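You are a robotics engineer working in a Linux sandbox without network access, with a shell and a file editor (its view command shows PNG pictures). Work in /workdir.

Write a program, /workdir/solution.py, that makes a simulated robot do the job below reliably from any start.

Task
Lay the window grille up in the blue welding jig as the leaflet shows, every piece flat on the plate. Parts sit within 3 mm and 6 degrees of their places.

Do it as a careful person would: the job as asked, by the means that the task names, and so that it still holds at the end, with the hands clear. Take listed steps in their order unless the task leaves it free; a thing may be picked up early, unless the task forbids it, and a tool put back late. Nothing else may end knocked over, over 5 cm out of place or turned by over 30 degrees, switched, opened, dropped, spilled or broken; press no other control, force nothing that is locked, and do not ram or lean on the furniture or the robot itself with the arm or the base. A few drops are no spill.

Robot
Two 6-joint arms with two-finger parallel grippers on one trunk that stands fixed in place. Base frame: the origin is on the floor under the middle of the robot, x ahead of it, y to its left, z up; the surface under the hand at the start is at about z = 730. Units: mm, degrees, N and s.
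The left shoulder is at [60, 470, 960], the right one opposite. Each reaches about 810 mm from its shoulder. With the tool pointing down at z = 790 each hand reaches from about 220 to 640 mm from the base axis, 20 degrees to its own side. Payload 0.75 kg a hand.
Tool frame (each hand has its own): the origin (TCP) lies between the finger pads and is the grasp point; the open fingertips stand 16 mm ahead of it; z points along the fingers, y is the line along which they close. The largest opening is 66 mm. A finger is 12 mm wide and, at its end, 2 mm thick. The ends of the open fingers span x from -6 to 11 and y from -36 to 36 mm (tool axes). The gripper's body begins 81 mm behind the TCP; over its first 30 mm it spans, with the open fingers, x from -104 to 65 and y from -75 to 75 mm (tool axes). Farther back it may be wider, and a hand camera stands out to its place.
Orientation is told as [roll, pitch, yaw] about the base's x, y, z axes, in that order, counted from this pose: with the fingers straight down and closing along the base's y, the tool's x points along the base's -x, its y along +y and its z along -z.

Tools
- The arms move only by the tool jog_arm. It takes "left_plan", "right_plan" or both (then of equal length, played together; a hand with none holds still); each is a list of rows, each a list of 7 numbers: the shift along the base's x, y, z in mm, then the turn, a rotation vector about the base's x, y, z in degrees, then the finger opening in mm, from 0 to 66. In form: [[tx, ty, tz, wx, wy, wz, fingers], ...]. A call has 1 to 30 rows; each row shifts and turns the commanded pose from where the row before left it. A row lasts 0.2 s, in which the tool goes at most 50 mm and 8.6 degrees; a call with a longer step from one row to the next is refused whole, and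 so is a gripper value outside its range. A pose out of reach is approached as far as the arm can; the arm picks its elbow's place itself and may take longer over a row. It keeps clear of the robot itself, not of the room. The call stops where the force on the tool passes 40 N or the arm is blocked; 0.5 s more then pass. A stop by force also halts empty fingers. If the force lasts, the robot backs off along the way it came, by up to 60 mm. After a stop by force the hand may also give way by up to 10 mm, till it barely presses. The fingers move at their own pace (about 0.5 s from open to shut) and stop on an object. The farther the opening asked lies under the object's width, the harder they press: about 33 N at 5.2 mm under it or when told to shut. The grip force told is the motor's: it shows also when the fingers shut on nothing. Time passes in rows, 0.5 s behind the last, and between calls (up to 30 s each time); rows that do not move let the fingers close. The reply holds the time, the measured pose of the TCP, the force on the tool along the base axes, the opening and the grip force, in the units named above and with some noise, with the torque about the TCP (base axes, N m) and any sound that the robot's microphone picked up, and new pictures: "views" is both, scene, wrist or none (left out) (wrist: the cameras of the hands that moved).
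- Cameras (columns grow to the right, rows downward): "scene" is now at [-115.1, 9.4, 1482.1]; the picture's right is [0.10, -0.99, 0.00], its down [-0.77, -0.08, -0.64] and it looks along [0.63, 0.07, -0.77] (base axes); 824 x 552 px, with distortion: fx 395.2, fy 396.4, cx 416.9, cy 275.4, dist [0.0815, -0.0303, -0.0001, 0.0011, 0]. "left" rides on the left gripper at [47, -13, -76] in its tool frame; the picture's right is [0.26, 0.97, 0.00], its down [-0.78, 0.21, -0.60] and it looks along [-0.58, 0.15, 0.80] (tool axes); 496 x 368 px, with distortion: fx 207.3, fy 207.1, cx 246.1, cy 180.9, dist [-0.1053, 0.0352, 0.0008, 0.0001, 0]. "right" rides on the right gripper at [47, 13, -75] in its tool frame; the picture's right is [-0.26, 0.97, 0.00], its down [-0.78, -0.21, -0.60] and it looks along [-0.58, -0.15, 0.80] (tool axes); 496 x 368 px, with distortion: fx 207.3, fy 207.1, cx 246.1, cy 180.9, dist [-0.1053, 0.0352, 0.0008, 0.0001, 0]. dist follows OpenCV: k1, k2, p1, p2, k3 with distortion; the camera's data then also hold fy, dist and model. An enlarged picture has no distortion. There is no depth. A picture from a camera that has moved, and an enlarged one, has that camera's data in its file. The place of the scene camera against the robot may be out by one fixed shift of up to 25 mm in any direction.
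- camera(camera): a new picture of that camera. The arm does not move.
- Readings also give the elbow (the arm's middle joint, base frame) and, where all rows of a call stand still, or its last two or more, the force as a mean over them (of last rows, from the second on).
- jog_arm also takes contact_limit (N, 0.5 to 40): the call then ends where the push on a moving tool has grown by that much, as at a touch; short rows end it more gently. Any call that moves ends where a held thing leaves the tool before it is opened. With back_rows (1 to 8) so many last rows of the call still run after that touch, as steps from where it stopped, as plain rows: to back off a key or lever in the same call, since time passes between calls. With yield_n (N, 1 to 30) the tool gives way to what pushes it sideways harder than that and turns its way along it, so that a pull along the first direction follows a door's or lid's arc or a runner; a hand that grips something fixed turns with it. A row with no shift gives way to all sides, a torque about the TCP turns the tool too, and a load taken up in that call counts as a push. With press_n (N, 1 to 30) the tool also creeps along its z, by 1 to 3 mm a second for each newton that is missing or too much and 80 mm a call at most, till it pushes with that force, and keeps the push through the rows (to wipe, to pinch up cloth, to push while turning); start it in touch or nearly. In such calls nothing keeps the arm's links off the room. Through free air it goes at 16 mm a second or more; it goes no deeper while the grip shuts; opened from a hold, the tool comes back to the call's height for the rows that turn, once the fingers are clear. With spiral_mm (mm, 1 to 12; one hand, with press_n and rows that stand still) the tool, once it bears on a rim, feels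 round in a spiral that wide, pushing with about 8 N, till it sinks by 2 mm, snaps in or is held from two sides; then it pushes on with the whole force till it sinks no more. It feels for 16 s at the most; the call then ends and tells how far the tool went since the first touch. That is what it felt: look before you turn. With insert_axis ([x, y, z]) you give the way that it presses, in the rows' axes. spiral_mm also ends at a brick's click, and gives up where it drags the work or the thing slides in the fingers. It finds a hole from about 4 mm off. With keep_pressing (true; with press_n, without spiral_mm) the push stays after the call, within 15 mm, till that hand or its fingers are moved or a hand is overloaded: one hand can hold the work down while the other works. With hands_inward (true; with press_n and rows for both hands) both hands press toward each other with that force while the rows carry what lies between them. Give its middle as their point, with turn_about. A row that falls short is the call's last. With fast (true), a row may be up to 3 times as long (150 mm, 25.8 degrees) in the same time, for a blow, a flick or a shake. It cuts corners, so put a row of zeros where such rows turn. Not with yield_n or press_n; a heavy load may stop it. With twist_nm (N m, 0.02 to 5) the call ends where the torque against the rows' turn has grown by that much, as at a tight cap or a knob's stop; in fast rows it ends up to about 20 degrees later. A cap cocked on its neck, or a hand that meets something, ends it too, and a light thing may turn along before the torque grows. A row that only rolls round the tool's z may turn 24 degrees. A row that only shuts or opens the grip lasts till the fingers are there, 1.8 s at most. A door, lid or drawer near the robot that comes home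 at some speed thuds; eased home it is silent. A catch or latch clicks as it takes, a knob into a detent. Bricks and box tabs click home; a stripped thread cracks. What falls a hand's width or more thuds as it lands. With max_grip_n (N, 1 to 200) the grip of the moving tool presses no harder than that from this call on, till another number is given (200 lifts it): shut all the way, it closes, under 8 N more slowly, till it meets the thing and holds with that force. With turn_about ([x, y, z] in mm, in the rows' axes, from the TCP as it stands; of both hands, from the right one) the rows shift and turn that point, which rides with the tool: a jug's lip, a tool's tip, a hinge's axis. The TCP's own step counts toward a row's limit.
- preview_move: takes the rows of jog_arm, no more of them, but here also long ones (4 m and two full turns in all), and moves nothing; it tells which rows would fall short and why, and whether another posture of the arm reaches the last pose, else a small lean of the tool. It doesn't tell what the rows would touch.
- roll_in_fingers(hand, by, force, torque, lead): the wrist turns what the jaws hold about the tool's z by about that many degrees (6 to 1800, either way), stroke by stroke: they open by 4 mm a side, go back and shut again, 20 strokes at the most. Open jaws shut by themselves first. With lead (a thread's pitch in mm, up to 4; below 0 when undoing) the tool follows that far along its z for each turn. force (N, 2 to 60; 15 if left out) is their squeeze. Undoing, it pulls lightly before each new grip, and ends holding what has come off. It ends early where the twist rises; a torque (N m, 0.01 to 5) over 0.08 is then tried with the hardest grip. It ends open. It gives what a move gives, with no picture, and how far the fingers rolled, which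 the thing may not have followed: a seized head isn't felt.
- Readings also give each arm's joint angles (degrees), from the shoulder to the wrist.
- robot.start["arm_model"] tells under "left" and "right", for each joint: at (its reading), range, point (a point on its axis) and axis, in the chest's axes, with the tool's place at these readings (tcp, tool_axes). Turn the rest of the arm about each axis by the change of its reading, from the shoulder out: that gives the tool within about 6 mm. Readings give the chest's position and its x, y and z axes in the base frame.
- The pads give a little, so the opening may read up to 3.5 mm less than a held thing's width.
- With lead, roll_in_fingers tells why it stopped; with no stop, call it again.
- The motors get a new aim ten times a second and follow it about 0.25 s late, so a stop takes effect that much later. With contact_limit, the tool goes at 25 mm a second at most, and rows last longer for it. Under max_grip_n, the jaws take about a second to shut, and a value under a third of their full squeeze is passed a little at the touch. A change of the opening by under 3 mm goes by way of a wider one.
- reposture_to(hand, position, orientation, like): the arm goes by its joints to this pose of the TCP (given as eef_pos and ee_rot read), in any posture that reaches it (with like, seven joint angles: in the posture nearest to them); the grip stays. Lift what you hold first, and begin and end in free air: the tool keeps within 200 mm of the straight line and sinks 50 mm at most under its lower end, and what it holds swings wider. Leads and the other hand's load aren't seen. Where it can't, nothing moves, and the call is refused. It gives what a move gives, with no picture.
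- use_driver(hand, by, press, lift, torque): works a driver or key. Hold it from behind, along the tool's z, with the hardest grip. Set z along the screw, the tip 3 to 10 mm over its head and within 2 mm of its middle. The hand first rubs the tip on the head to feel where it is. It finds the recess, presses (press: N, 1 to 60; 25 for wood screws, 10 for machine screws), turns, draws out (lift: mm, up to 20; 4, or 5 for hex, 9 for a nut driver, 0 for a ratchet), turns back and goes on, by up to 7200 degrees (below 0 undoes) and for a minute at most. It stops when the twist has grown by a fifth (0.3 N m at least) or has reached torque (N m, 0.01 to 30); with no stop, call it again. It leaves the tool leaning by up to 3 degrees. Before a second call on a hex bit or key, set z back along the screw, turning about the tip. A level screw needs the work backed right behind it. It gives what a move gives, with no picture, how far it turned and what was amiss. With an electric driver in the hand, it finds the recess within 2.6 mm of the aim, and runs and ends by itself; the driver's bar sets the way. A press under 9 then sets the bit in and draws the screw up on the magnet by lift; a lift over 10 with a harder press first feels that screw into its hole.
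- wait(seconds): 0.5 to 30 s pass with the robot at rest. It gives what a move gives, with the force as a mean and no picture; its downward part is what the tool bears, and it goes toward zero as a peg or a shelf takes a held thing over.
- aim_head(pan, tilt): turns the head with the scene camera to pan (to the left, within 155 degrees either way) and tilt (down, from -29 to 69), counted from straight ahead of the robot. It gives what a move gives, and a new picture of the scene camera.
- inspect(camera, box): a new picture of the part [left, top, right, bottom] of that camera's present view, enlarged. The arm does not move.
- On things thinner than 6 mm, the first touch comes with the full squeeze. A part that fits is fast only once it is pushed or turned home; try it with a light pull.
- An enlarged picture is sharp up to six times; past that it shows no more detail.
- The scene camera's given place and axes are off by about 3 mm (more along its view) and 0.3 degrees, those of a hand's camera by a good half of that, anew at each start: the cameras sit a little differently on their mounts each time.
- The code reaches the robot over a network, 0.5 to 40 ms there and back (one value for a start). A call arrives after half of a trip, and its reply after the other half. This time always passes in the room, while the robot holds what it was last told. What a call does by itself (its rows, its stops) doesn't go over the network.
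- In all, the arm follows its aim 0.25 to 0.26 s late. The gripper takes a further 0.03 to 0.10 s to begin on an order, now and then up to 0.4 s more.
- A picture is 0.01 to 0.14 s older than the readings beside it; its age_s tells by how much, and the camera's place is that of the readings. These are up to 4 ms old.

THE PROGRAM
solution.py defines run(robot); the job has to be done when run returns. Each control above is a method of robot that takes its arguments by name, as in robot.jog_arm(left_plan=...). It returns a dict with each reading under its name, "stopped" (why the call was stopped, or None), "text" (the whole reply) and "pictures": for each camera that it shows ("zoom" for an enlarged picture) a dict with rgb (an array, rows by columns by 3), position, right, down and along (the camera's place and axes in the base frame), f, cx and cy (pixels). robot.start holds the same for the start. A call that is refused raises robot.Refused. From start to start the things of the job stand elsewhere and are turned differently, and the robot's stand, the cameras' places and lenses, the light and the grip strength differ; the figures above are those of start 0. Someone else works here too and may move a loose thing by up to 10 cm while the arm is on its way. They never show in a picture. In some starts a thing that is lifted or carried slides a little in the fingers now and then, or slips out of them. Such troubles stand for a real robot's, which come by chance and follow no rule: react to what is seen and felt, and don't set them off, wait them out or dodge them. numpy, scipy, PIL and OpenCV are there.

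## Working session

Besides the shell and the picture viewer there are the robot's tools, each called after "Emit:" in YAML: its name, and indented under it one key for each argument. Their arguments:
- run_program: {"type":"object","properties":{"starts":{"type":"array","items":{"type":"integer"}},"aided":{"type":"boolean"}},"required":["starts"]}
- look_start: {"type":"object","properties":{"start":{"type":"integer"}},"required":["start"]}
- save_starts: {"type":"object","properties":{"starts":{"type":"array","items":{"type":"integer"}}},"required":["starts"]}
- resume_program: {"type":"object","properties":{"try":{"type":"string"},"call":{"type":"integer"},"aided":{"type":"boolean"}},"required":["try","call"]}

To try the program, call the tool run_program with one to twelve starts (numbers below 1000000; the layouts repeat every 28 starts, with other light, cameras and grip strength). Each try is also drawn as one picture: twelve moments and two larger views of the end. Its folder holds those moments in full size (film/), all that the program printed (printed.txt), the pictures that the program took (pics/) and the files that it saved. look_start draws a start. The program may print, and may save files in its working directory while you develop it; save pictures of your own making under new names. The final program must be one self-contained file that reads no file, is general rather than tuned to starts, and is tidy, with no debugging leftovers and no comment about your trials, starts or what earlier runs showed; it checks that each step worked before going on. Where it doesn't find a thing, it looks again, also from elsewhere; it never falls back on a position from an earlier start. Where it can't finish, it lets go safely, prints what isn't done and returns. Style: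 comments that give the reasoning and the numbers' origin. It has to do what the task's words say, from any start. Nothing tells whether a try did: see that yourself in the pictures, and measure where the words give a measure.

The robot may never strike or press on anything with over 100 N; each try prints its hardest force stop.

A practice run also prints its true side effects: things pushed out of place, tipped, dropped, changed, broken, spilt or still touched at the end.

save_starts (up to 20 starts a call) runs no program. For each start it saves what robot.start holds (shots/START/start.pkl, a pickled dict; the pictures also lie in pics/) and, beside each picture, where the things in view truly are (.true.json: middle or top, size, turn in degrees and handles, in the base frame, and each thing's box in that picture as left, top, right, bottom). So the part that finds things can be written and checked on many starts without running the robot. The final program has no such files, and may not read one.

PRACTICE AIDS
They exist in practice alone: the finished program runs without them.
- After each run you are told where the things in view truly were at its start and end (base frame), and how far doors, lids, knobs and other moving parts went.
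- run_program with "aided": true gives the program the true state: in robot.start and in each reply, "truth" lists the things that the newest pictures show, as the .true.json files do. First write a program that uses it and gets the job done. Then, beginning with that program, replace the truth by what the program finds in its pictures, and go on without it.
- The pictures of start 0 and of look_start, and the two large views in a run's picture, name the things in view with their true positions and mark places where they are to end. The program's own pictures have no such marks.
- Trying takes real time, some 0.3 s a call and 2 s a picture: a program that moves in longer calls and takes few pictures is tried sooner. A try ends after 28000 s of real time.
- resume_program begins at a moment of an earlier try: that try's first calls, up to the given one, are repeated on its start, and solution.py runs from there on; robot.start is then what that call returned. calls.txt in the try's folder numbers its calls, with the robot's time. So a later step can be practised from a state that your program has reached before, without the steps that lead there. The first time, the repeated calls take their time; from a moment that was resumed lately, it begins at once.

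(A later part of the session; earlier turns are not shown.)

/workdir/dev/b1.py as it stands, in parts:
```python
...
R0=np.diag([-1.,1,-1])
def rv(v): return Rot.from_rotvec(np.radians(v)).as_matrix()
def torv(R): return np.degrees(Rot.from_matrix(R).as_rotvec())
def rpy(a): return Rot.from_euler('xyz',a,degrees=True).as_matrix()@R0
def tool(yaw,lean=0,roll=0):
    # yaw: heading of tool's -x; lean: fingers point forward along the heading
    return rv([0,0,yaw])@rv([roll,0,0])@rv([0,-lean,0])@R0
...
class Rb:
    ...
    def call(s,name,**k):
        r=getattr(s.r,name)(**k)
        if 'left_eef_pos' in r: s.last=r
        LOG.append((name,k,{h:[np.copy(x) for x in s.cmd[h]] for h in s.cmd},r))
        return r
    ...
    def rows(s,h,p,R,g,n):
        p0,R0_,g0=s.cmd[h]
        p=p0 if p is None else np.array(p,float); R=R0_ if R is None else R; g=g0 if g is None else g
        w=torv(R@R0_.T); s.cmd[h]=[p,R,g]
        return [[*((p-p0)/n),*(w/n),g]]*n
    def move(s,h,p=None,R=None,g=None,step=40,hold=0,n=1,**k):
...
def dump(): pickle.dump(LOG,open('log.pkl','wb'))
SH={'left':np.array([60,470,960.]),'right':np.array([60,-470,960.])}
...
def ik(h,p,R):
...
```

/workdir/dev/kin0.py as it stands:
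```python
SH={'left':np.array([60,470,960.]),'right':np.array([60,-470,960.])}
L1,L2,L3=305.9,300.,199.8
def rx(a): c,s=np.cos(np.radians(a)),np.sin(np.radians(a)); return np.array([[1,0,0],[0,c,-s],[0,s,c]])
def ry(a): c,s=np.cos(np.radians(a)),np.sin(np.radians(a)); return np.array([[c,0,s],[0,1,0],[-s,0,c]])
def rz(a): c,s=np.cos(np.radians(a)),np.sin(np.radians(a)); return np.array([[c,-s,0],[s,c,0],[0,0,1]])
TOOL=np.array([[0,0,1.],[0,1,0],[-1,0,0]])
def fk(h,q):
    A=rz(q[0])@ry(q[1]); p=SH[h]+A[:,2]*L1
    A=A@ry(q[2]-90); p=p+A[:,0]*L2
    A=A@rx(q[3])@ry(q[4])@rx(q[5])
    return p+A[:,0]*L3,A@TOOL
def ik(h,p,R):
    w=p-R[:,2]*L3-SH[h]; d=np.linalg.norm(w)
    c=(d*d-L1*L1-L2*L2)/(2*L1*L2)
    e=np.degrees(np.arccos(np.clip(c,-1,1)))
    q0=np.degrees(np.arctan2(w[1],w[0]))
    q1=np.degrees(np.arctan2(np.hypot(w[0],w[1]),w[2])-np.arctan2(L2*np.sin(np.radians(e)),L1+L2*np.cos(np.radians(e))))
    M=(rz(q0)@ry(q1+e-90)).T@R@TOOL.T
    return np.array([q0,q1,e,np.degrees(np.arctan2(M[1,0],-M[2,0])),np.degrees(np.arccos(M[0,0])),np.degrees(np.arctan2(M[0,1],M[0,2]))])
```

Emit:
run_program:
  starts: [2]

```text
start 2: the program ran to its end; ended at 48 s after 59 calls; force stops 0; side effects: none; picture: runs/006_start2/film.png
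truly, at the start (base frame, mm): welding jig middle [578.0, 10.0, 754.0], turned -90.0 degrees; long mitred tube middle [673.0, 307.0, 752.0], turned -90.0 degrees; long mitred tube middle [330.0, 243.0, 747.0], turned 73.0 degrees; short mitred tube middle [568.0, 307.0, 752.0], turned -90.0 degrees; short mitred tube middle [425.0, 280.0, 752.0], turned -92.0 degrees; square-cut tube middle [729.0, 253.0, 752.0], turned 101.0 degrees; square-cut tube middle [476.0, 319.0, 752.0], turned 85.0 degrees; round hoop middle [378.0, -225.0, 752.0], turned 136.0 degrees; round hoop middle [607.0, -455.0, 740.0], turned -161.0 degrees; round hoop middle [526.0, -296.0, 752.0], turned -103.0 degrees; round hoop middle [721.0, -300.0, 752.0], turned -71.0 degrees; brass square middle [464.0, -364.0, 752.0], turned 109.0 degrees; brass square middle [591.0, -364.0, 752.0], turned -170.0 degrees; brass oval middle [323.0, 33.0, 740.0], turned 79.0 degrees; brass oval middle [623.0, -226.0, 752.0], turned 46.0 degrees; white job board middle [563.0, 10.0, 736.0], turned -90.0 degrees
truly, at the end (base frame, mm): welding jig middle [549.0, 23.0, 754.0], turned -87.0 degrees; long mitred tube middle [330.0, 243.0, 747.0], turned 73.0 degrees; short mitred tube middle [568.0, 307.0, 752.0], turned -90.0 degrees; short mitred tube middle [425.0, 280.0, 752.0], turned -92.0 degrees; square-cut tube middle [476.0, 319.0, 752.0], turned 85.0 degrees; round hoop middle [378.0, -225.0, 752.0], turned 136.0 degrees; round hoop middle [607.0, -455.0, 740.0], turned -161.0 degrees; round hoop middle [526.0, -296.0, 752.0], turned -103.0 degrees; round hoop middle [721.0, -300.0, 752.0], turned -71.0 degrees; brass square middle [464.0, -364.0, 752.0], turned 109.0 degrees; brass square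 middle [591.0, -364.0, 752.0], turned -170.0 degrees; brass oval middle [323.0, 33.0, 740.0], turned 79.0 degrees; brass oval middle [623.0, -226.0, 752.0], turned 46.0 degrees; white job board middle [563.0, 10.0, 736.0], turned -90.0 degrees; cloth middle [402.0, -561.0, 741.0], its own corners [[429.0, -601.0, 731.0], [463.0, -502.0, 731.0], [326.0, -480.0, 731.0], [337.0, -621.0, 733.0]], 54% lying open
0.4  0.  -0.4]
  d [-0.18 -0.04 -0.2   0.    0.    0.  ] e [ 0.88  2.18 -0.4  -0.17  1.69  0.13] -> [ 0.44  2.11 -1.31 -1.09  2.38  0.58] | perr [-2.7 -7.2  5. ] [-0.59  0.18 -1.09]
  d [ 0.55  0.06  0.93  0.59 -0.71 -0.78] e [ 0.07  0.2  -1.66 -1.35  1.66  1.26] -> [-0.03 -0.05 -0.73 -1.49  1.82  1.3 ] | perr [-4.5  2.2 -1.9] [ 0.45  0.7  -0.07]
  d [ 0.14  0.33 -1.06  0.    0.    0.  ] e [-0.03 -0.05 -1.31 -0.24  1.77  0.15] -> [ 0.09 -0.   -0.11 -1.08  1.77  0.71] | perr [-6.2  3.4 -6.2] [ 0.22  1.62 -0.04]
  d [-0.17 -0.05 -1.2   0.98  0.   -0.6 ] e [ 0.44  2.11 -0.11 -1.49  1.77  1.3 ] -> [ 0.6   1.32  0.44 -1.53  1.19  1.28] | perr [2.1 0.  5. ] [-0.54 -0.53  0.18]
  d [-0.15  0.73 -0.41  0.    0.44  0.  ] e [ 0.6  -0.    0.44 -0.27  1.72  0.14] -> [ 0.73  0.07  0.28 -1.08  1.2   0.91] | perr [ 0.8 -2.7 -0.1] [-0.99  0.1  -0.3 ]
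  d [-0.14 -0.08  0.15  0.86  0.52 -0.76] e [ 0.73  1.32 -0.73 -1.53  1.2   1.28] -> [ 0.82  1.33 -0.2  -1.52  0.81  1.55] | perr [-0.6  1.8 -2.7] [ 0.11  0.12 -0.19]
8
grip t 37.0 p [471.7 110.  773.2] err [ -2.2   6.6 -12.1] [ 0.3  2.3 -0.1] F [10.7, -8.9, 0.0] w 14.0 20.7
pull t 37.8 p [471.6 110.1 773.2] err [  1.7   6.7 -12.1] [-0.   1.9  0.1] F [16.0, -11.8, -1.7] w 14.0 21.0
pull t 38.5 p [469.4 110.6 773.2] err [  3.5   7.2 -12.1] [0.1 1.8 0.4] F [17.8, -12.4, -2.2] w 14.0 21.1
pull t 39.2 p [467.8 111.1 773.4] err [  5.9   7.7 -11.9] [0.  1.7 0.5] F [17.8, -12.0, -0.8] w 14.0 21.7
pull t 40.0 p [465.  111.8 773.4] err [  7.1   8.4 -11.9] [0.  1.7 0.8] F [17.1, -11.8, -0.8] w 14.0 20.9
pull t 40.7 p [461.3 112.9 773.1] err [  7.4   9.5 -12.2] [0.1 1.7 1. ] F [16.5, -12.3, -0.2] w 14.0 21.2
pull t 41.4 p [457.7 113.7 773.5] err [  7.8  10.3 -11.8] [0.1 1.7 1.2] F [17.5, -12.5, -0.1] w 14.0 21.3
pull t 42.1 p [455.1 114.2 773.4] err [  9.2  10.8 -11.9] [0.2 1.8 1.4] F [18.0, -11.9, -2.1] w 14.0 21.5
pull t 42.8 p [452.5 114.9 773.4] err [ 10.6  11.5 -11.9] [0.2 1.8 1.5] F [17.6, -12.6, -1.6] w 14.0 21.2
pull t 43.5 p [448.1 116.  773.7] err [ 10.2  12.6 -11.6] [0.3 1.8 1.6] F [17.2, -11.1, -2.5] w 14.0 20.9
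pull t 44.3 p [443.8 116.8 773.8] err [  9.9  13.4 -11.5] [0.4 1.9 1.7] F [17.4, -12.0, -2.3] w 14.1 20.9
pull t 45.0 p [441.2 117.2 773.7] err [ 11.3  13.8 -11.6] [0.3 1.8 1.9] F [17.3, -9.9, -2.5] w 14.1 20.9
pull t 45.7 p [438.  117.3 773.8] err [ 12.1  13.9 -11.5] [0.4 1.8 2. ] F [16.9, -11.1, -1.4] w 14.1 20.4
open t 46.9 p [434.8 118.  770.2] err [-3.2  0.7 -3.6] [ 0.3  2.  -0.1] F [0.3, -1.2, -0.6] w 36.0 0.0
```

```bash
cd /workdir/dev; python3 - <<'EOF'
from b1 import *
np.set_printoptions(suppress=True,precision=2,linewidth=200,floatmode='fixed',sign=' ')
L=pickle.load(open('/workdir/runs/006_start2/log.pkl','rb'))
pq=None
for n,k,c,r in L[1:45]:
    if 'left_eef_pos' not in r: continue
    p,R=np.array(r['left_eef_pos']),rpy(r['left_ee_rot'])
    q=ik('left',p,R); qc=ik('left',c['left'][0],c['left'][1])
    if pq is not None: print(r['time'],'dc',qc-pc,'dq',q-pq,'e',q-qc)
    pq,pc=q,qc
EOF
```

```text
6.2 dc [-0.60  3.29  1.49  1.03 -4.19 -1.11] dq [-0.01  2.78  1.27  1.03 -4.17 -0.44] e [ 0.76  0.47 -1.83 -1.36  2.31  1.17]
6.9 dc [-0.04 -2.00  1.72 -1.18 -1.91  1.09] dq [-0.04 -0.35  1.56 -1.15 -1.72  1.03] e [ 0.76  2.12 -1.99 -1.33  2.50  1.12]
7.6 dc [-0.12 -0.93 -1.60  1.53  1.40 -1.26] dq [-0.02 -0.59 -1.25  1.49  1.45 -1.07] e [ 0.87  2.46 -1.63 -1.38  2.55  1.30]
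8.3 dc [-0.10 -0.43  1.77 -1.19 -1.59  1.15] dq [-0.05 -0.82  1.84 -0.93 -1.98  0.63] e [ 0.91  2.07 -1.57 -1.12  2.17  0.78]
9.1 dc [-0.05  1.83 -2.89  1.21  1.23 -1.28] dq [-0.18  0.16 -1.92  1.05  0.66 -1.08] e [ 0.77  0.40 -0.60 -1.29  1.59  0.98]
9.8 dc [ 1.47  0.38  2.17 -1.14  0.66  0.99] dq [ 0.89  0.59  0.91 -0.89  0.87  0.74] e [ 0.20  0.60 -1.87 -1.03  1.80  0.73]
10.5 dc [-1.34 -1.83  0.59  1.05 -1.56 -0.67] dq [-0.59 -0.08  0.27  0.38 -0.81 -0.01] e [ 0.94  2.35 -2.18 -1.71  2.56  1.38]
11.2 dc [-0.17 -0.09 -1.62  0.42  1.46 -0.40] dq [-0.31 -0.24 -0.25  0.69  0.77 -0.51] e [ 0.81  2.20 -0.81 -1.43  1.87  1.27]
12.0 dc [ 0.80 -0.02  1.91 -1.22 -1.78  1.14] dq [ 0.02 -0.25  1.70 -0.83 -2.22  0.36] e [ 0.03  1.97 -1.01 -1.05  1.43  0.50]
12.7 dc [ 0.26  1.60 -1.38  0.95  2.80  0.36] dq [ 0.39  0.46 -1.70  0.66  3.37  0.28] e [ 0.15  0.83 -1.34 -1.34  2.00  0.42]
13.5 dc [-0.82 -1.37  0.20 -1.17 -1.73  0.28] dq [-0.11 -0.03  0.10 -0.86 -1.61  0.68] e [ 0.86  2.17 -1.45 -1.03  2.12  0.81]
14.2 dc [-0.01 -0.20  0.43  1.07 -0.69 -1.52] dq [-0.02  0.02  0.08  0.42 -0.79 -0.65] e [ 0.86  2.39 -1.80 -1.68  2.02  1.69]
15.1 dc [ 0.82 -0.26  0.43 -1.34  0.01 -0.41] dq [ 0.07 -0.58  0.98 -0.86 -0.51 -0.75] e [ 0.11  2.07 -1.25 -1.20  1.50  1.35]
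15.8 dc [-0.82  1.60 -0.54  1.69  0.11  1.18] dq [-0.06 -0.00  0.02  1.48  0.15  0.64] e [ 0.87  0.47 -0.69 -1.41  1.55  0.82]
16.5 dc [-0.10  0.36 -0.65 -1.20  0.45  0.64] dq [-0.12  0.32 -0.65 -0.86  0.57  0.77] e [ 0.85  0.42 -0.69 -1.07  1.67  0.95]
17.2 dc [ 0.85  0.10 -0.11  0.93 -0.18 -1.49] dq [-0.02  0.12 -0.18  0.65  0.07 -1.13] e [-0.02  0.44 -0.76 -1.35  1.92  1.31]
17.9 dc [-0.99 -0.82  1.14 -1.17 -0.84  1.15] dq [-0.21 -0.05  0.15 -0.87 -0.50  0.47] e [ 0.75  1.20 -1.75 -1.05  2.26  0.62]
18.9 dc [ 0.89  0.93  0.29  1.11  0.30 -1.34] dq [ 0.29  0.37  0.34  0.78  0.14 -0.68] e [ 0.15  0.65 -1.71 -1.38  2.10  1.28]
19.6 dc [-0.76 -1.57 -1.12 -1.19  0.14  1.14] dq [-0.30  0.03 -0.70 -0.73  0.24  0.25] e [ 0.60  2.25 -1.29 -0.92  2.21  0.39]
20.3 dc [ 0.59 -0.35  1.29  1.22 -0.67  0.25] dq [ 0.07 -0.44  0.97  0.73 -0.91  0.61] e [ 0.07  2.17 -1.61 -1.42  1.97  0.75]
21.0 dc [ 0.09 -0.05  0.16 -1.21  0.15 -1.36] dq [ 0.10 -0.13  0.23 -0.87  0.45 -1.01] e [ 0.09  2.09 -1.55 -1.08  2.26  1.10]
21.8 dc [-0.54  1.73 -0.72  1.24  0.45  1.05] dq [ 0.08 -0.09  0.10  0.94  0.01  0.87] e [ 0.71  0.28 -0.73 -1.38  1.82  0.92]
22.5 dc [-0.12  0.37 -0.57 -1.19  0.01 -0.88] dq [-0.01  0.69 -0.82 -0.91  0.24 -0.30] e [ 0.83  0.60 -0.98 -1.10  2.06  1.49]
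23.2 dc [-0.10 -1.70  0.60  1.15  0.24  1.25] dq [-0.02  0.12 -0.19  0.83  0.39  0.70] e [ 0.91  2.42 -1.77 -1.42  2.21  0.94]
23.9 dc [ 0.42  2.11  0.44 -1.21 -1.20 -1.59] dq [ 0.01  0.20  0.90 -1.02 -1.67 -1.15] e [ 0.50  0.51 -1.31 -1.24  1.75  1.38]
24.9 dc [-0.43 -0.97 -0.59  1.26  0.04  1.19] dq [-0.03  0.04  0.07  1.10 -0.11  0.68] e [ 0.90  1.52 -0.65 -1.40  1.60  0.87]
25.6 dc [ 0.41 -1.00 -0.23 -1.20 -0.11 -1.08] dq [-0.01 -0.62 -0.29 -0.87 -0.33 -0.69] e [ 0.47  1.90 -0.71 -1.07  1.38  1.26]
26.3 dc [ 0.41  2.06 -0.24  1.18  0.37  1.13] dq [ 0.04  0.41 -0.16  0.97  0.68  0.80] e [ 0.11  0.25 -0.63 -1.28  1.70  0.93]
27.0 dc [-0.85  0.27 -0.10 -1.14 -0.03 -1.01] dq [ 0.03  0.18 -0.14 -0.92  0.08 -0.66] e [ 0.99  0.16 -0.67 -1.06  1.81  1.28]
27.9 dc [-0.05  0.13 -0.03  1.01  0.08  1.14] dq [-0.09  0.42 -0.20  0.49  0.35  0.94] e [ 0.95  0.45 -0.84 -1.58  2.07  1.08]
28.7 dc [ 0.98 -1.79  0.74 -1.29 -0.14 -1.16] dq [ 0.14  0.08 -0.14 -0.87  0.10 -0.86] e [ 0.11  2.32 -1.71 -1.16  2.31  1.38]
29.4 dc [-0.94 -0.42  0.40  1.59 -0.56  1.19] dq [-0.17 -0.56  0.46  1.07 -0.68  0.76] e [ 0.88  2.18 -1.66 -1.68  2.19  0.95]
30.1 dc [ 0.95  3.36 -0.96 -1.34 -1.29 -1.27] dq [ 0.14  1.32  0.12 -0.90 -1.82 -0.96] e [ 0.07  0.15 -0.58 -1.24  1.66  1.26]
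30.9 dc [-0.40  0.30 -0.25  1.46  0.49  1.13] dq [ 0.07  0.35 -0.07  1.36  0.55  0.45] e [ 0.54  0.20 -0.40 -1.35  1.72  0.58]
31.7 dc [-0.52 -2.02 -0.20 -1.17  0.03  0.45] dq [-0.61 -0.11 -1.11 -0.92  0.68  0.45] e [ 0.44  2.11 -1.31 -1.09  2.38  0.58]
32.4 dc [ 0.92  1.97  1.27  0.84  0.00 -1.46] dq [ 0.45 -0.20  1.86  0.45 -0.55 -0.75] e [-0.03 -0.05 -0.73 -1.49  1.82  1.30]
33.1 dc [ 0.14  0.33 -0.48 -1.24  0.05  1.15] dq [ 0.26  0.38  0.14 -0.83 -0.00  0.56] e [ 0.09 -0.00 -0.11 -1.08  1.77  0.71]
34.1 dc [-0.52 -2.17 -1.20  1.39 -0.00 -1.18] dq [-0.00 -0.85 -0.66  0.93 -0.59 -0.61] e [ 0.60  1.32  0.44 -1.53  1.19  1.28]
35.0 dc [-0.15  2.05 -0.41 -1.27 -0.10  1.14] dq [-0.02  0.81 -0.56 -0.82 -0.09  0.77] e [ 0.73  0.07  0.28 -1.08  1.20  0.91]
35.7 dc [-0.14 -1.32  1.17  1.31  0.52 -1.12] dq [-0.04 -0.06  0.69  0.87  0.13 -0.48] e [ 0.82  1.33 -0.20 -1.52  0.81  1.55]
37.0 dc [ 0.00  0.00  0.00  0.00  0.00  0.00] dq [ 0.01 -0.03  0.09  0.07 -0.13 -0.01] e [ 0.84  1.30 -0.11 -1.45  0.68  1.54]
37.8 dc [-0.28 -0.67  1.32  0.02 -0.64 -0.32] dq [-0.00 -0.43  0.85  0.01 -0.91 -0.22] e [ 1.12  1.54 -0.59 -1.45  0.40  1.65]
```

```bash
cd /workdir/dev; cat >> kin0.py <<'EOF'
def jac(h,q):
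    p,R=fk(h,q); J=np.zeros((6,6))
    for j in range(6):
        d=np.array(q,float); d[j]+=1e-3; p2,R2=fk(h,d)
        J[:3,j]=(p2-p)/1e-3; J[3:,j]=torv(R2@R.T)/1e-3
    return J
def jtorque(h,r):
    q=ik(h,np.array(r[h+'_eef_pos']),rpy(r[h+'_ee_rot'])); J=jac(h,q)
    return J[:3].T@np.array(r[h+'_wrist_force'])*57.296/1000+J[3:].T@np.array(r[h+'_wrist_torque'])
EOF
cat base0.py kin0.py > b1.py; python3 - <<'EOF'
from b1 import *
from scipy.optimize import least_squares
np.set_printoptions(suppress=True,precision=2,linewidth=200,floatmode='fixed',sign=' ')
s0=pickle.load(open('/workdir/shots/2/start.pkl','rb')); print(s0['left_eef_pos'],s0['left_ee_rot'],jtorque('left',s0))
D=[]
for f,sl in(('005',slice(1,None)),('006',slice(1,43))):
    L=pickle.load(open(f'/workdir/runs/{f}_start2/log.pkl','rb'))
    for n,k,c,r in L[sl]:
        if 'left_eef_pos' not in r: continue
        D.append((r['time'],ik('left',np.array(r['left_eef_pos']),rpy(r['left_ee_rot'])),c['left'],jtorque('left',r)))
def E(x): return np.array([q-ik('left',c[0]+x[:3],c[1]@rv(x[3:6])) for t,q,c,tau in D])
TAU=np.array([d[3] for d in D])
def res(x): return (E(x)-TAU*x[6:12]-x[12:18]).ravel()
s=least_squares(lambda x:np.r_[res(x),x[12:]*10],np.zeros(18),loss='soft_l1',f_scale=.2); print(s.x)
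e=E(s.x); print(res(s.x).reshape(-1,6).std(0))
import matplotlib; matplotlib.use('Agg'); import matplotlib.pyplot as P
f,a=P.subplots(6,1,figsize=(13,10))
for j in range(6): a[j].plot(e[:,j],'.-'); a[j].plot(TAU[:,j]*s.x[6+j],'r.-'); a[j].grid()
P.tight_layout();P.savefig('/tmp/m.png',dpi=80)
EOF
```

```text
[375.5, 183.5, 989.3] [0.8, 0.8, 0.0] [ 0.11  0.08  0.15  0.05  0.07 -0.01]
[ 4.08 -2.64  3.86  0.82 -0.81  0.05  0.43  0.17  0.17  0.33 -0.08  2.72  0.01  0.06  1.53  0.01  0.10  0.00]
[ 0.21  0.71  0.41  0.16  0.30  0.16]Traceback (most recent call last):
  File "<stdin>", line 16, in <module>
ModuleNotFoundError: No module named 'matplotlib'
```

```bash
cd /workdir/dev; cat > plot.py <<'EOF'
import cv2,numpy as np
COL=[(200,60,0),(0,0,220),(0,150,0),(150,0,150),(0,140,200),(60,60,60)]
def plot(panels,out='/tmp/m.png',W=1200,H=160,cols=1,lines=True):
    ims=[]
    for P in panels:
        im=np.full((H,W,3),255,np.uint8)
        S=[(np.arange(len(s)),np.asarray(s,float)) if not isinstance(s,tuple) else (np.asarray(s[0],float),np.asarray(s[1],float)) for s in P]
        x0=min(s[0].min() for s in S);x1=max(s[0].max() for s in S)+1e-9;y0=min(s[1].min() for s in S);y1=max(s[1].max() for s in S)+1e-9
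        X=lambda x:(45+(x-x0)/(x1-x0)*(W-55)).astype(int);Y=lambda y:(H-16-(y-y0)/(y1-y0)*(H-24)).astype(int)
        for t in np.linspace(y0,y1,3): cv2.putText(im,'%.2f'%t,(0,int(Y(np.array(t)))+4),0,.38,(0,0,0))
        for t in np.linspace(x0,x1,5): cv2.putText(im,'%.1f'%t,(int(X(np.array(t)))-22,H-3),0,.35,(0,0,0))
        if y0<0<y1: cv2.line(im,(45,int(Y(np.array(0.)))),(W,int(Y(np.array(0.)))),(190,190,190))
        cv2.line(im,(0,H-1),(W,H-1),(0,0,0))
        for s,c in zip(S,COL):
            pts=np.c_[X(s[0]),Y(s[1])].astype(np.int32)
            if lines: cv2.polylines(im,[pts],False,c,1,cv2.LINE_AA)
            for p in pts: cv2.circle(im,tuple(map(int,p)),2,c,-1)
        ims.append(im)
    while len(ims)%cols: ims.append(ims[0]*0)
    cv2.imwrite(out,np.vstack([np.hstack(ims[i:i+cols]) for i in range(0,len(ims),cols)]))
EOF
cat > an1.py <<'EOF'
from b1 import *
from plot import plot
from scipy.optimize import least_squares
np.set_printoptions(suppress=True,precision=2,linewidth=200,floatmode='fixed',sign=' ')
D=[]
for f,sl in(('005',slice(1,None)),('006',slice(1,43))):
    L=pickle.load(open(f'/workdir/runs/{f}_start2/log.pkl','rb'))
    for n,k,c,r in L[sl]:
        if 'left_eef_pos' not in r: continue
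        D.append((r['time'],ik('left',np.array(r['left_eef_pos']),rpy(r['left_ee_rot'])),c['left'],jtorque('left',r)))
def E(x): return np.array([q-ik('left',c[0]+x[:3],c[1]@rv(x[3:6])) for t,q,c,tau in D])
TAU=np.array([d[3] for d in D])
e=E(np.array([4,-2.6,3.8,.8,-.8,0]))
plot([[e[:,j],TAU[:,j]/TAU[:,j].std()*e[:,j].std()] for j in range(6)])
print(TAU.std(0),e.std(0))
EOF
python3 an1.py
```

```text
[ 0.39  0.97  2.35  0.12  1.72  0.07] [ 0.26  0.70  0.56  0.16  0.32  0.25]
```

View /tmp/m.png

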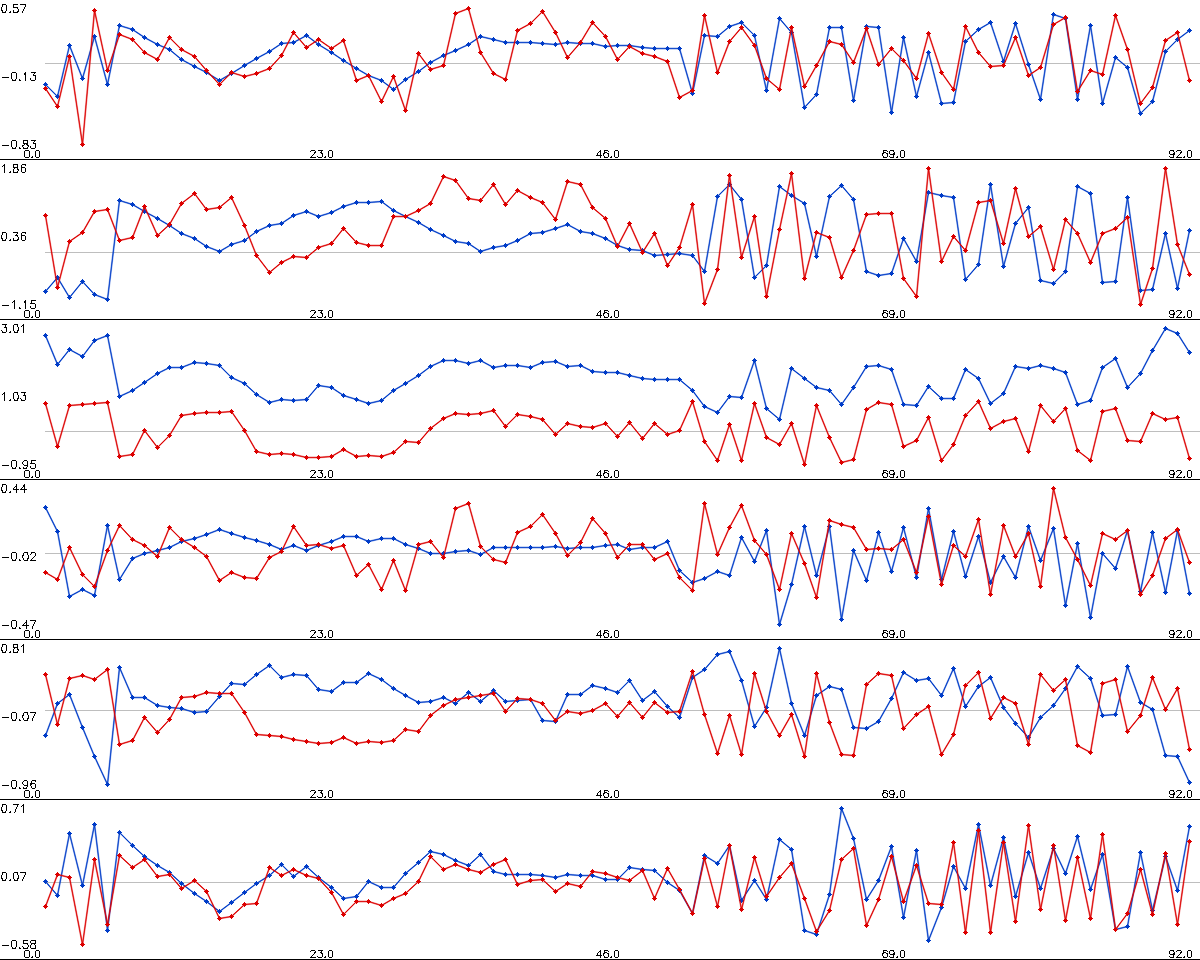

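```bash
cd /workdir/dev && cat > e3.py <<'EOF'
def run(robot):
    b=Rb(robot); rs=np.random.RandomState(1)
    for h in b.cmd: b.cmd[h][1]=R0.copy()
    b.move('left',[430,180,830],tool(-80,0),g=20)
    b.move('right',[470,-130,830],tool(20,25),g=20)
    c={h:ik(h,*b.cmd[h][:2]) for h in b.cmd}; c0={h:c[h].copy() for h in c}
    amp=np.array([.9,1.8,1.3,.8,.9,.9])
    def go(**k):
        pl={h+'_plan':b.rows(h,*fk(h,c[h]),None,1) for h in c}
        b.call('jog_arm',views='none',**pl,**k)
    for i in range(48):
        t=i/24*2; tri=1-abs((t+.5)%2-1)*2
        for h in c: c[h]=c0[h]+amp*tri
        go()
    for i in range(12):
        for h in c: c[h]=c0[h]+amp*rs.uniform(-1,1,6)
        go()
        for k in range(3): b.call('wait',seconds=.5)
        b.call('wait',seconds=3)
    for i in range(100):
        for h in c: c[h]=c0[h]+amp*rs.uniform(-1,1,6)
        go()
    dump()
EOF
cat b1.py e3.py > ../solution.py
```

```text
(no output)
```

Emit:
run_program:
  starts: [2]

```text
start 2: the program ran to its end; ended at 203 s after 210 calls; force stops 0; side effects: none; picture: runs/007_start2/film.png
truly, at the start (base frame, mm): welding jig middle [578.0, 10.0, 754.0], turned -90.0 degrees; long mitred tube middle [673.0, 307.0, 752.0], turned -90.0 degrees; long mitred tube middle [330.0, 243.0, 747.0], turned 73.0 degrees; short mitred tube middle [568.0, 307.0, 752.0], turned -90.0 degrees; short mitred tube middle [425.0, 280.0, 752.0], turned -92.0 degrees; square-cut tube middle [729.0, 253.0, 752.0], turned 101.0 degrees; square-cut tube middle [476.0, 319.0, 752.0], turned 85.0 degrees; round hoop middle [378.0, -225.0, 752.0], turned 136.0 degrees; round hoop middle [607.0, -455.0, 740.0], turned -161.0 degrees; round hoop middle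 [526.0, -296.0, 752.0], turned -103.0 degrees; round hoop middle [721.0, -300.0, 752.0], turned -71.0 degrees; brass square middle [464.0, -364.0, 752.0], turned 109.0 degrees; brass square middle [591.0, -364.0, 752.0], turned -170.0 degrees; brass oval middle [323.0, 33.0, 740.0], turned 79.0 degrees; brass oval middle [623.0, -226.0, 752.0], turned 46.0 degrees; white job board middle [563.0, 10.0, 736.0], turned -90.0 degrees
truly, at the end (base frame, mm): welding jig middle [578.0, 10.0, 754.0], turned -90.0 degrees; long mitred tube middle [673.0, 307.0, 752.0], turned -90.0 degrees; long mitred tube middle [330.0, 243.0, 747.0], turned 73.0 degrees; short mitred tube middle [568.0, 307.0, 752.0], turned -90.0 degrees; short mitred tube middle [425.0, 280.0, 752.0], turned -92.0 degrees; square-cut tube middle [729.0, 253.0, 752.0], turned 101.0 degrees; square-cut tube middle [476.0, 319.0, 752.0], turned 85.0 degrees; round hoop middle [378.0, -225.0, 752.0], turned 136.0 degrees; round hoop middle [607.0, -455.0, 740.0], turned -161.0 degrees; round hoop middle [526.0, -296.0, 752.0], turned -103.0 degrees; round hoop middle [721.0, -300.0, 752.0], turned -71.0 degrees; brass square middle [464.0, -364.0, 752.0], turned 109.0 degrees; brass square middle [591.0, -364.0, 752.0], turned -170.0 degrees; brass oval middle [323.0, 33.0, 740.0], turned 79.0 degrees; brass oval middle [623.0, -226.0, 752.0], turned 46.0 degrees; white job board middle [563.0, 10.0, 736.0], turned -90.0 degrees
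```

```bash
cd /workdir/dev; cat > an2.py <<'EOF'
from b1 import *
from plot import plot
from scipy.optimize import least_squares
np.set_printoptions(suppress=True,precision=3,linewidth=200,floatmode='fixed',sign=' ')
L=pickle.load(open(f'/workdir/runs/007_start2/log.pkl','rb'))
def getq(h,r):
    return ik(h,np.array(r[h+'_eef_pos']),rpy(r[h+'_ee_rot']))
def readq(h,r):
    a=np.array(r[h+'_joint angles'])[[0,1,3,4,5,6]]
    return a*([-1,1,1,-1,1,-1] if h=='left' else [1,1,1,1,1,1])+[0,11.2,-11.2,0,0,0]
P=[]
for h in('left','right'):
    Q=np.array([getq(h,r) for n,k,c,r in L[2:]]); C=np.array([ik(h,*c[h][:2]) for n,k,c,r in L[2:]])
    A=np.array([readq(h,r) for n,k,c,r in L[2:]])
    El=np.array([r[h+'_elbow'] for n,k,c,r in L[2:]])-SH[h]
    qe=np.c_[np.degrees(np.arctan2(El[:,1],El[:,0])),np.degrees(np.arctan2(np.hypot(El[:,0],El[:,1]),El[:,2]))]
    print(h,Q[0],(A-Q).mean(0),(A-Q).std(0),(qe-Q[:,:2]).mean(0),(qe-Q[:,:2]).std(0),(qe-A[:,:2]).std(0))
    np.savez(h+'_id.npz',Q=Q,C=C)
    P.append([[C[:108,j]-C[:,j].mean(),Q[:108,j]-C[:,j].mean()] for j in range(6)])
plot([p for pp in zip(*P) for p in pp],W=750,H=170,cols=2)
EOF
python3 an2.py
```

```text
left [-38.238  43.638  76.436  -0.243  61.189  41.874] [-0.011 -0.008 -0.006  0.039  0.049  0.027] [ 0.033  0.037  0.053  0.041  0.054  0.051] [ 0.098 -0.006] [ 0.381  0.291] [ 0.380  0.289]
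right [ 43.237  42.648  82.054 -16.482  34.370  35.084] [-0.002 -0.009 -0.009  0.052  0.056 -0.099] [ 0.036  0.035  0.054  0.076  0.056  0.091] [-0.004  0.004] [ 0.395  0.248] [ 0.395  0.243]
```

View /tmp/m.png

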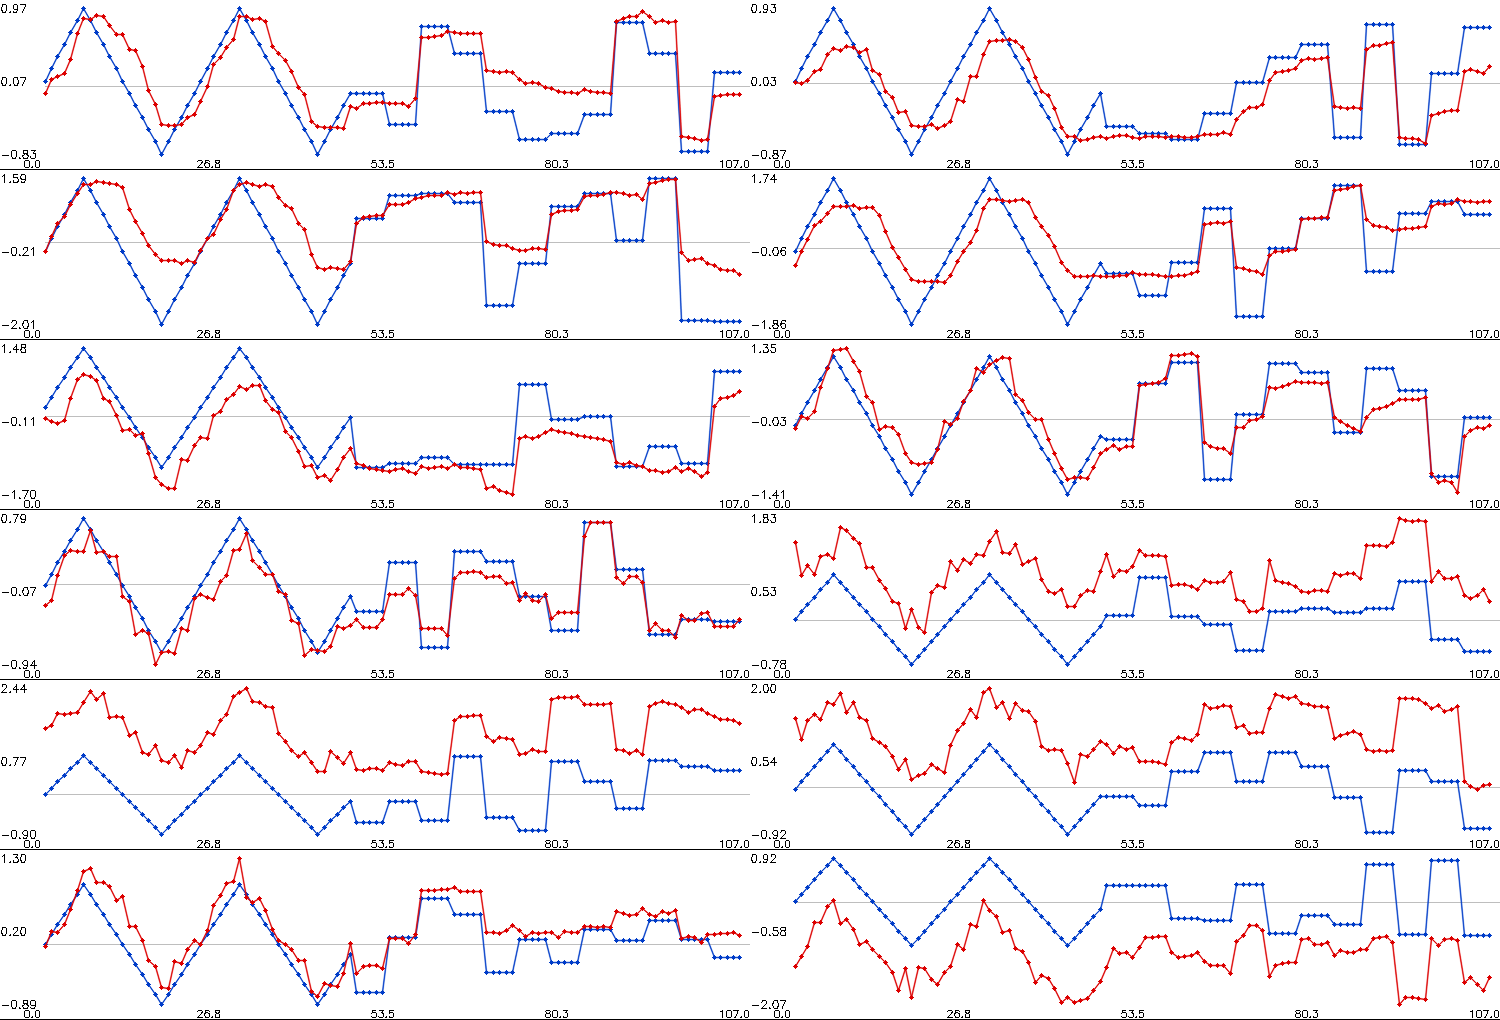

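```bash
cd /workdir/dev; cat > an3.py <<'EOF'
exec(open('an2.py').read().split('P=[]')[0])
P=[]
for h in('left','right'):
    Q=np.array([getq(h,r) for n,k,c,r in L[2:]]); C=np.array([ik(h,*c[h][:2]) for n,k,c,r in L[2:]])
    El=np.array([r[h+'_elbow'] for n,k,c,r in L[2:]])-SH[h]
    qe=np.c_[np.degrees(np.arctan2(El[:,1],El[:,0])),np.degrees(np.arctan2(np.hypot(El[:,0],El[:,1]),El[:,2]))]
    print((qe-C[:,:2]).mean(0),(qe-C[:,:2]).std(0))
    pe=np.array([np.array(r[h+'_eef_pos'])-c[h][0] for n,k,c,r in L[2:]])
    P.append([[C[:108,j]-C[:,j].mean(),Q[:108,j]-C[:,j].mean(),qe[:108,j]-C[:,j].mean()] for j in range(2)]+[[qe[:108,j]-C[:108,j] for j in range(2)]]+[[pe[:108,j] for j in range(3)]])
plot([p for pp in zip(*P) for p in pp],W=750,H=220,cols=2)
for i in range(50,66): r=L[i][3]; print(L[i][0],r['time'],r['left_eef_pos'],r['left_ee_rot'],r['left_elbow'],r['left_joint angles'])
EOF
python3 an3.py
```

```text
[ 0.278  0.608] [ 0.473  0.723]
[-0.108  0.229] [ 0.531  0.719]
jog_arm 41.3 [430.5, 174.4, 829.9] [-0.3, -0.2, -79.7] [228.1, 338.5, 1178.5] [38.4, 33.1, 0.0, 86.6, 0.4, 60.3, -41.6]
wait 42.3 [430.7, 174.6, 829.0] [-0.4, -0.2, -79.7] [229.6, 336.0, 1179.6] [38.4, 33.3, 0.0, 86.6, 0.4, 60.3, -41.6]
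wait 43.3 [430.9, 174.5, 829.0] [-0.4, -0.2, -79.7] [229.6, 336.0, 1179.6] [38.4, 33.3, 0.0, 86.6, 0.4, 60.3, -41.6]
wait 44.3 [431.0, 174.5, 829.0] [-0.4, -0.2, -79.7] [229.6, 336.0, 1179.6] [38.4, 33.3, 0.0, 86.6, 0.4, 60.3, -41.6]
wait 47.8 [431.4, 174.5, 829.0] [-0.3, -0.2, -79.7] [229.6, 336.0, 1179.6] [38.4, 33.3, 0.0, 86.5, 0.4, 60.3, -41.6]
jog_arm 48.5 [431.0, 175.9, 826.8] [-0.4, 0.3, -80.3] [230.3, 336.4, 1177.2] [38.4, 33.6, 0.0, 86.5, 0.1, 60.5, -42.0]
wait 49.5 [430.9, 176.0, 826.7] [-0.4, 0.3, -80.3] [230.3, 336.4, 1177.2] [38.4, 33.6, 0.0, 86.5, 0.1, 60.5, -42.0]
wait 50.5 [430.9, 176.0, 826.6] [-0.4, 0.3, -80.3] [230.3, 336.4, 1177.2] [38.4, 33.6, 0.0, 86.5, 0.1, 60.5, -42.0]
wait 51.5 [430.8, 176.0, 826.4] [-0.4, 0.4, -80.3] [230.3, 336.4, 1177.2] [38.4, 33.7, 0.0, 86.5, 0.1, 60.5, -42.0]
wait 55.1 [431.1, 176.4, 825.8] [-0.5, 0.4, -80.3] [230.3, 336.4, 1177.2] [38.4, 33.7, 0.0, 86.5, 0.1, 60.5, -42.0]
jog_arm 56.0 [434.2, 180.4, 825.0] [-0.7, 0.1, -80.0] [230.9, 340.7, 1177.2] [37.6, 33.8, 0.0, 86.5, 0.5, 60.3, -42.7]
wait 57.0 [434.3, 180.3, 824.8] [-0.7, 0.1, -80.0] [230.9, 340.7, 1177.2] [37.5, 33.8, 0.0, 86.5, 0.5, 60.2, -42.8]
wait 58.0 [434.3, 180.4, 824.7] [-0.7, 0.1, -80.0] [230.9, 340.7, 1177.2] [37.5, 33.8, 0.0, 86.5, 0.5, 60.2, -42.8]
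wait 59.0 [434.3, 180.5, 824.6] [-0.7, 0.1, -80.0] [230.9, 340.7, 1177.2] [37.5, 33.8, 0.0, 86.5, 0.5, 60.2, -42.8]
wait 62.5 [434.4, 180.7, 824.1] [-0.8, 0.1, -79.9] [230.9, 340.7, 1177.2] [37.5, 33.9, 0.0, 86.6, 0.5, 60.2, -42.8]
jog_arm 63.2 [432.0, 185.0, 824.2] [-1.2, 1.4, -80.3] [230.9, 340.7, 1177.2] [37.5, 33.9, 0.0, 86.6, -0.2, 61.4, -42.8]
```

View /tmp/m.png

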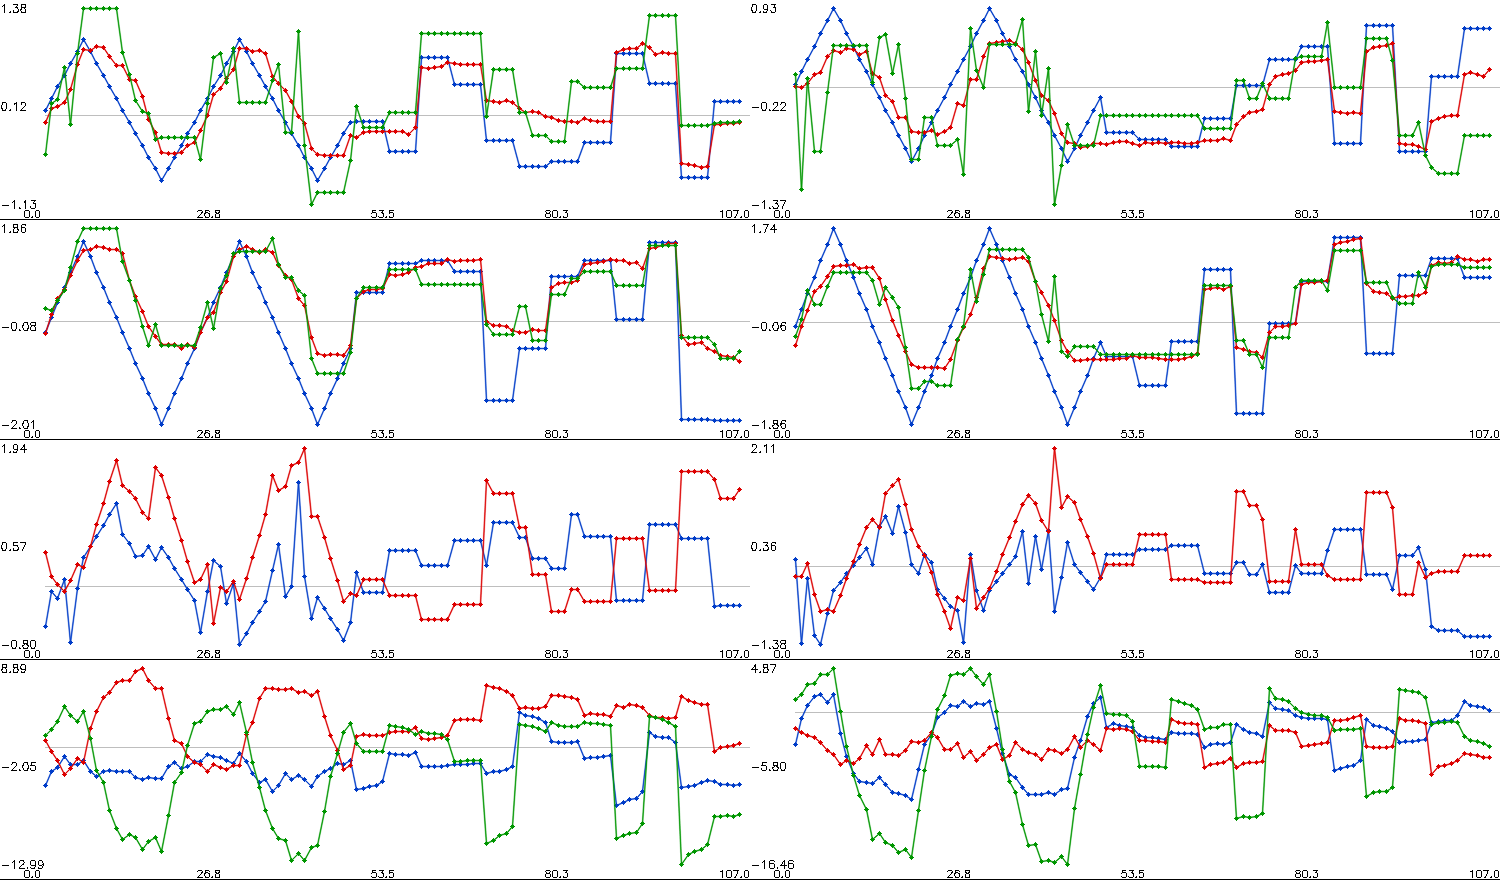

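```bash
cd /workdir/dev; cat > an4.py <<'EOF'
from b1 import *
from plot import plot
np.set_printoptions(suppress=True,precision=3,linewidth=200,floatmode='fixed',sign=' ')
P=[]
for h in('left','right'):
    d=np.load(h+'_id.npz');Q,C=d['Q'],d['C']
    i=np.r_[1:48,108:208]
    x=C[i]-Q[i-1]; y=Q[i]-Q[i-1]
    P.append([[(x[47:,j],y[47:,j]),(x[:47,j],y[:47,j])] for j in range(6)])
plot([p for pp in zip(*P) for p in pp],W=380,H=300,cols=4,lines=False)
EOF
python3 an4.py
```

```text
(no output)
```

View /tmp/m.png

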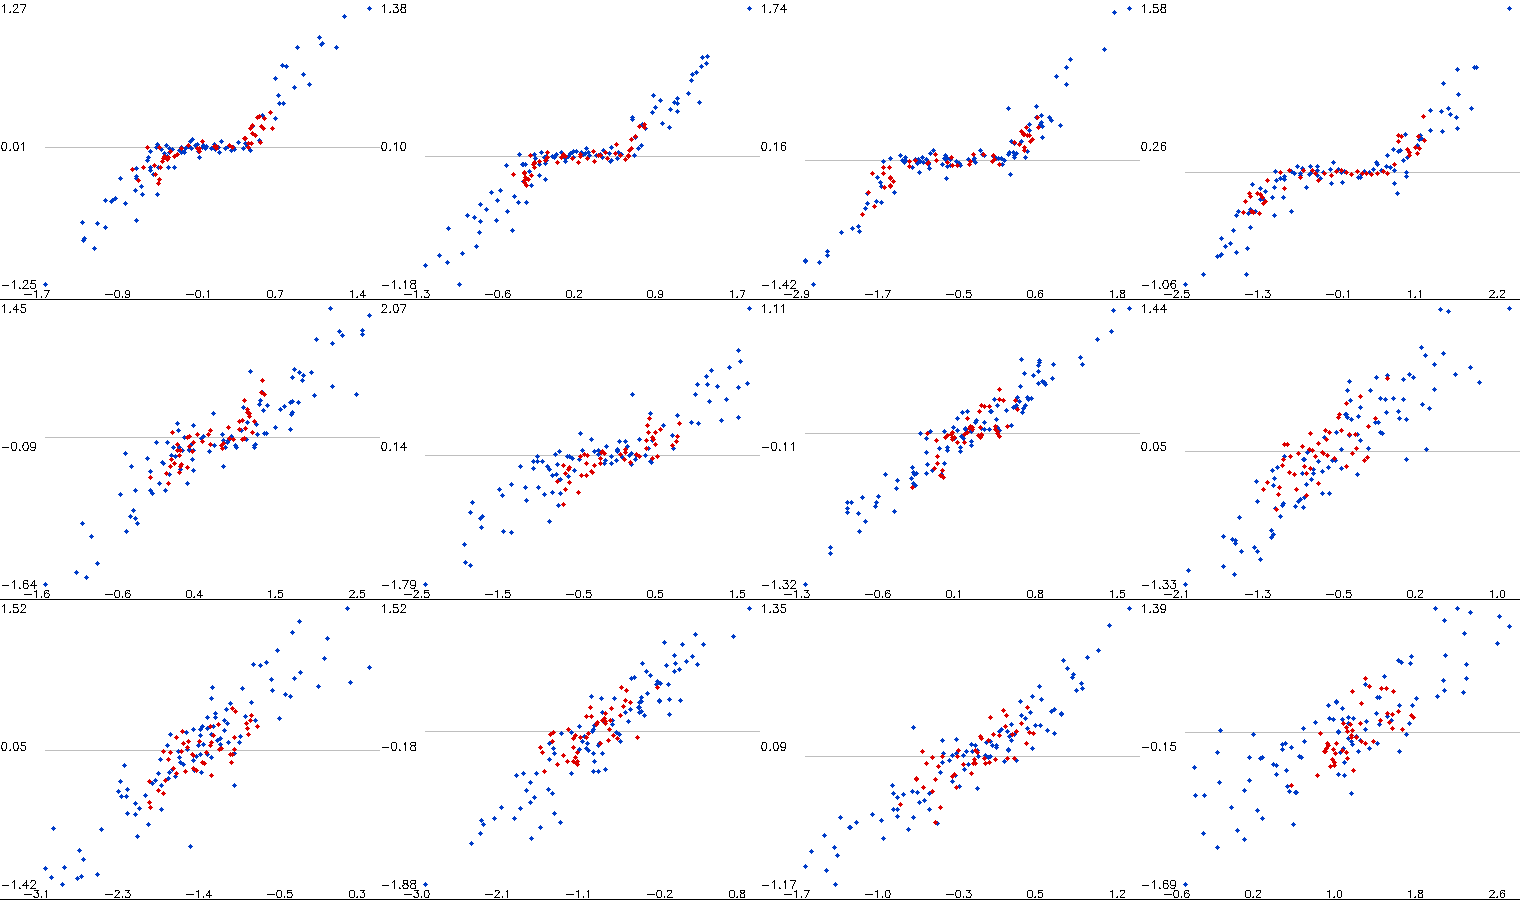

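```bash
cd /workdir/dev && cat > e4.py <<'EOF'
def run(robot):
    b=Rb(robot); rs=np.random.RandomState(1)
    for h in b.cmd: b.cmd[h][1]=R0.copy()
    b.move('left',[430,180,830],tool(-80,0),g=20)
    b.move('right',[470,-130,830],tool(20,25),g=20)
    def go(v,n=1,**k):
        pl={h+'_plan':b.rows(h,b.cmd[h][0]+v[:3],rv(v[3:])@b.cmd[h][1],None,n) for h in b.cmd}
        b.call('jog_arm',views='none',**pl,**k)
    for i in range(15): go(np.zeros(6))
    for i in range(15): go(np.array([.02,0,0,0,0,0]))
    for i in range(15): go(np.array([0,0,0,0,0,.02]))
    for i in range(30): go(np.array([.3,0,0,0,0,0]))
    for i in range(20): go(np.array([0,0,0,0,0,.1]))
    for i in range(20): go(np.array([8,0,0,0,0,0])*(-1)**i)
    for i in range(20): go(np.array([0,0,0,0,0,3])*(-1)**i)
    for i in range(20): go(np.array([8,0,0,0,0,0])*(-1)**i,5)
    for i in range(30): go(np.array([0,0,-1,0,0,0]))
    dump()
EOF
cat b1.py e4.py > ../solution.py
```

```text
(no output)
```

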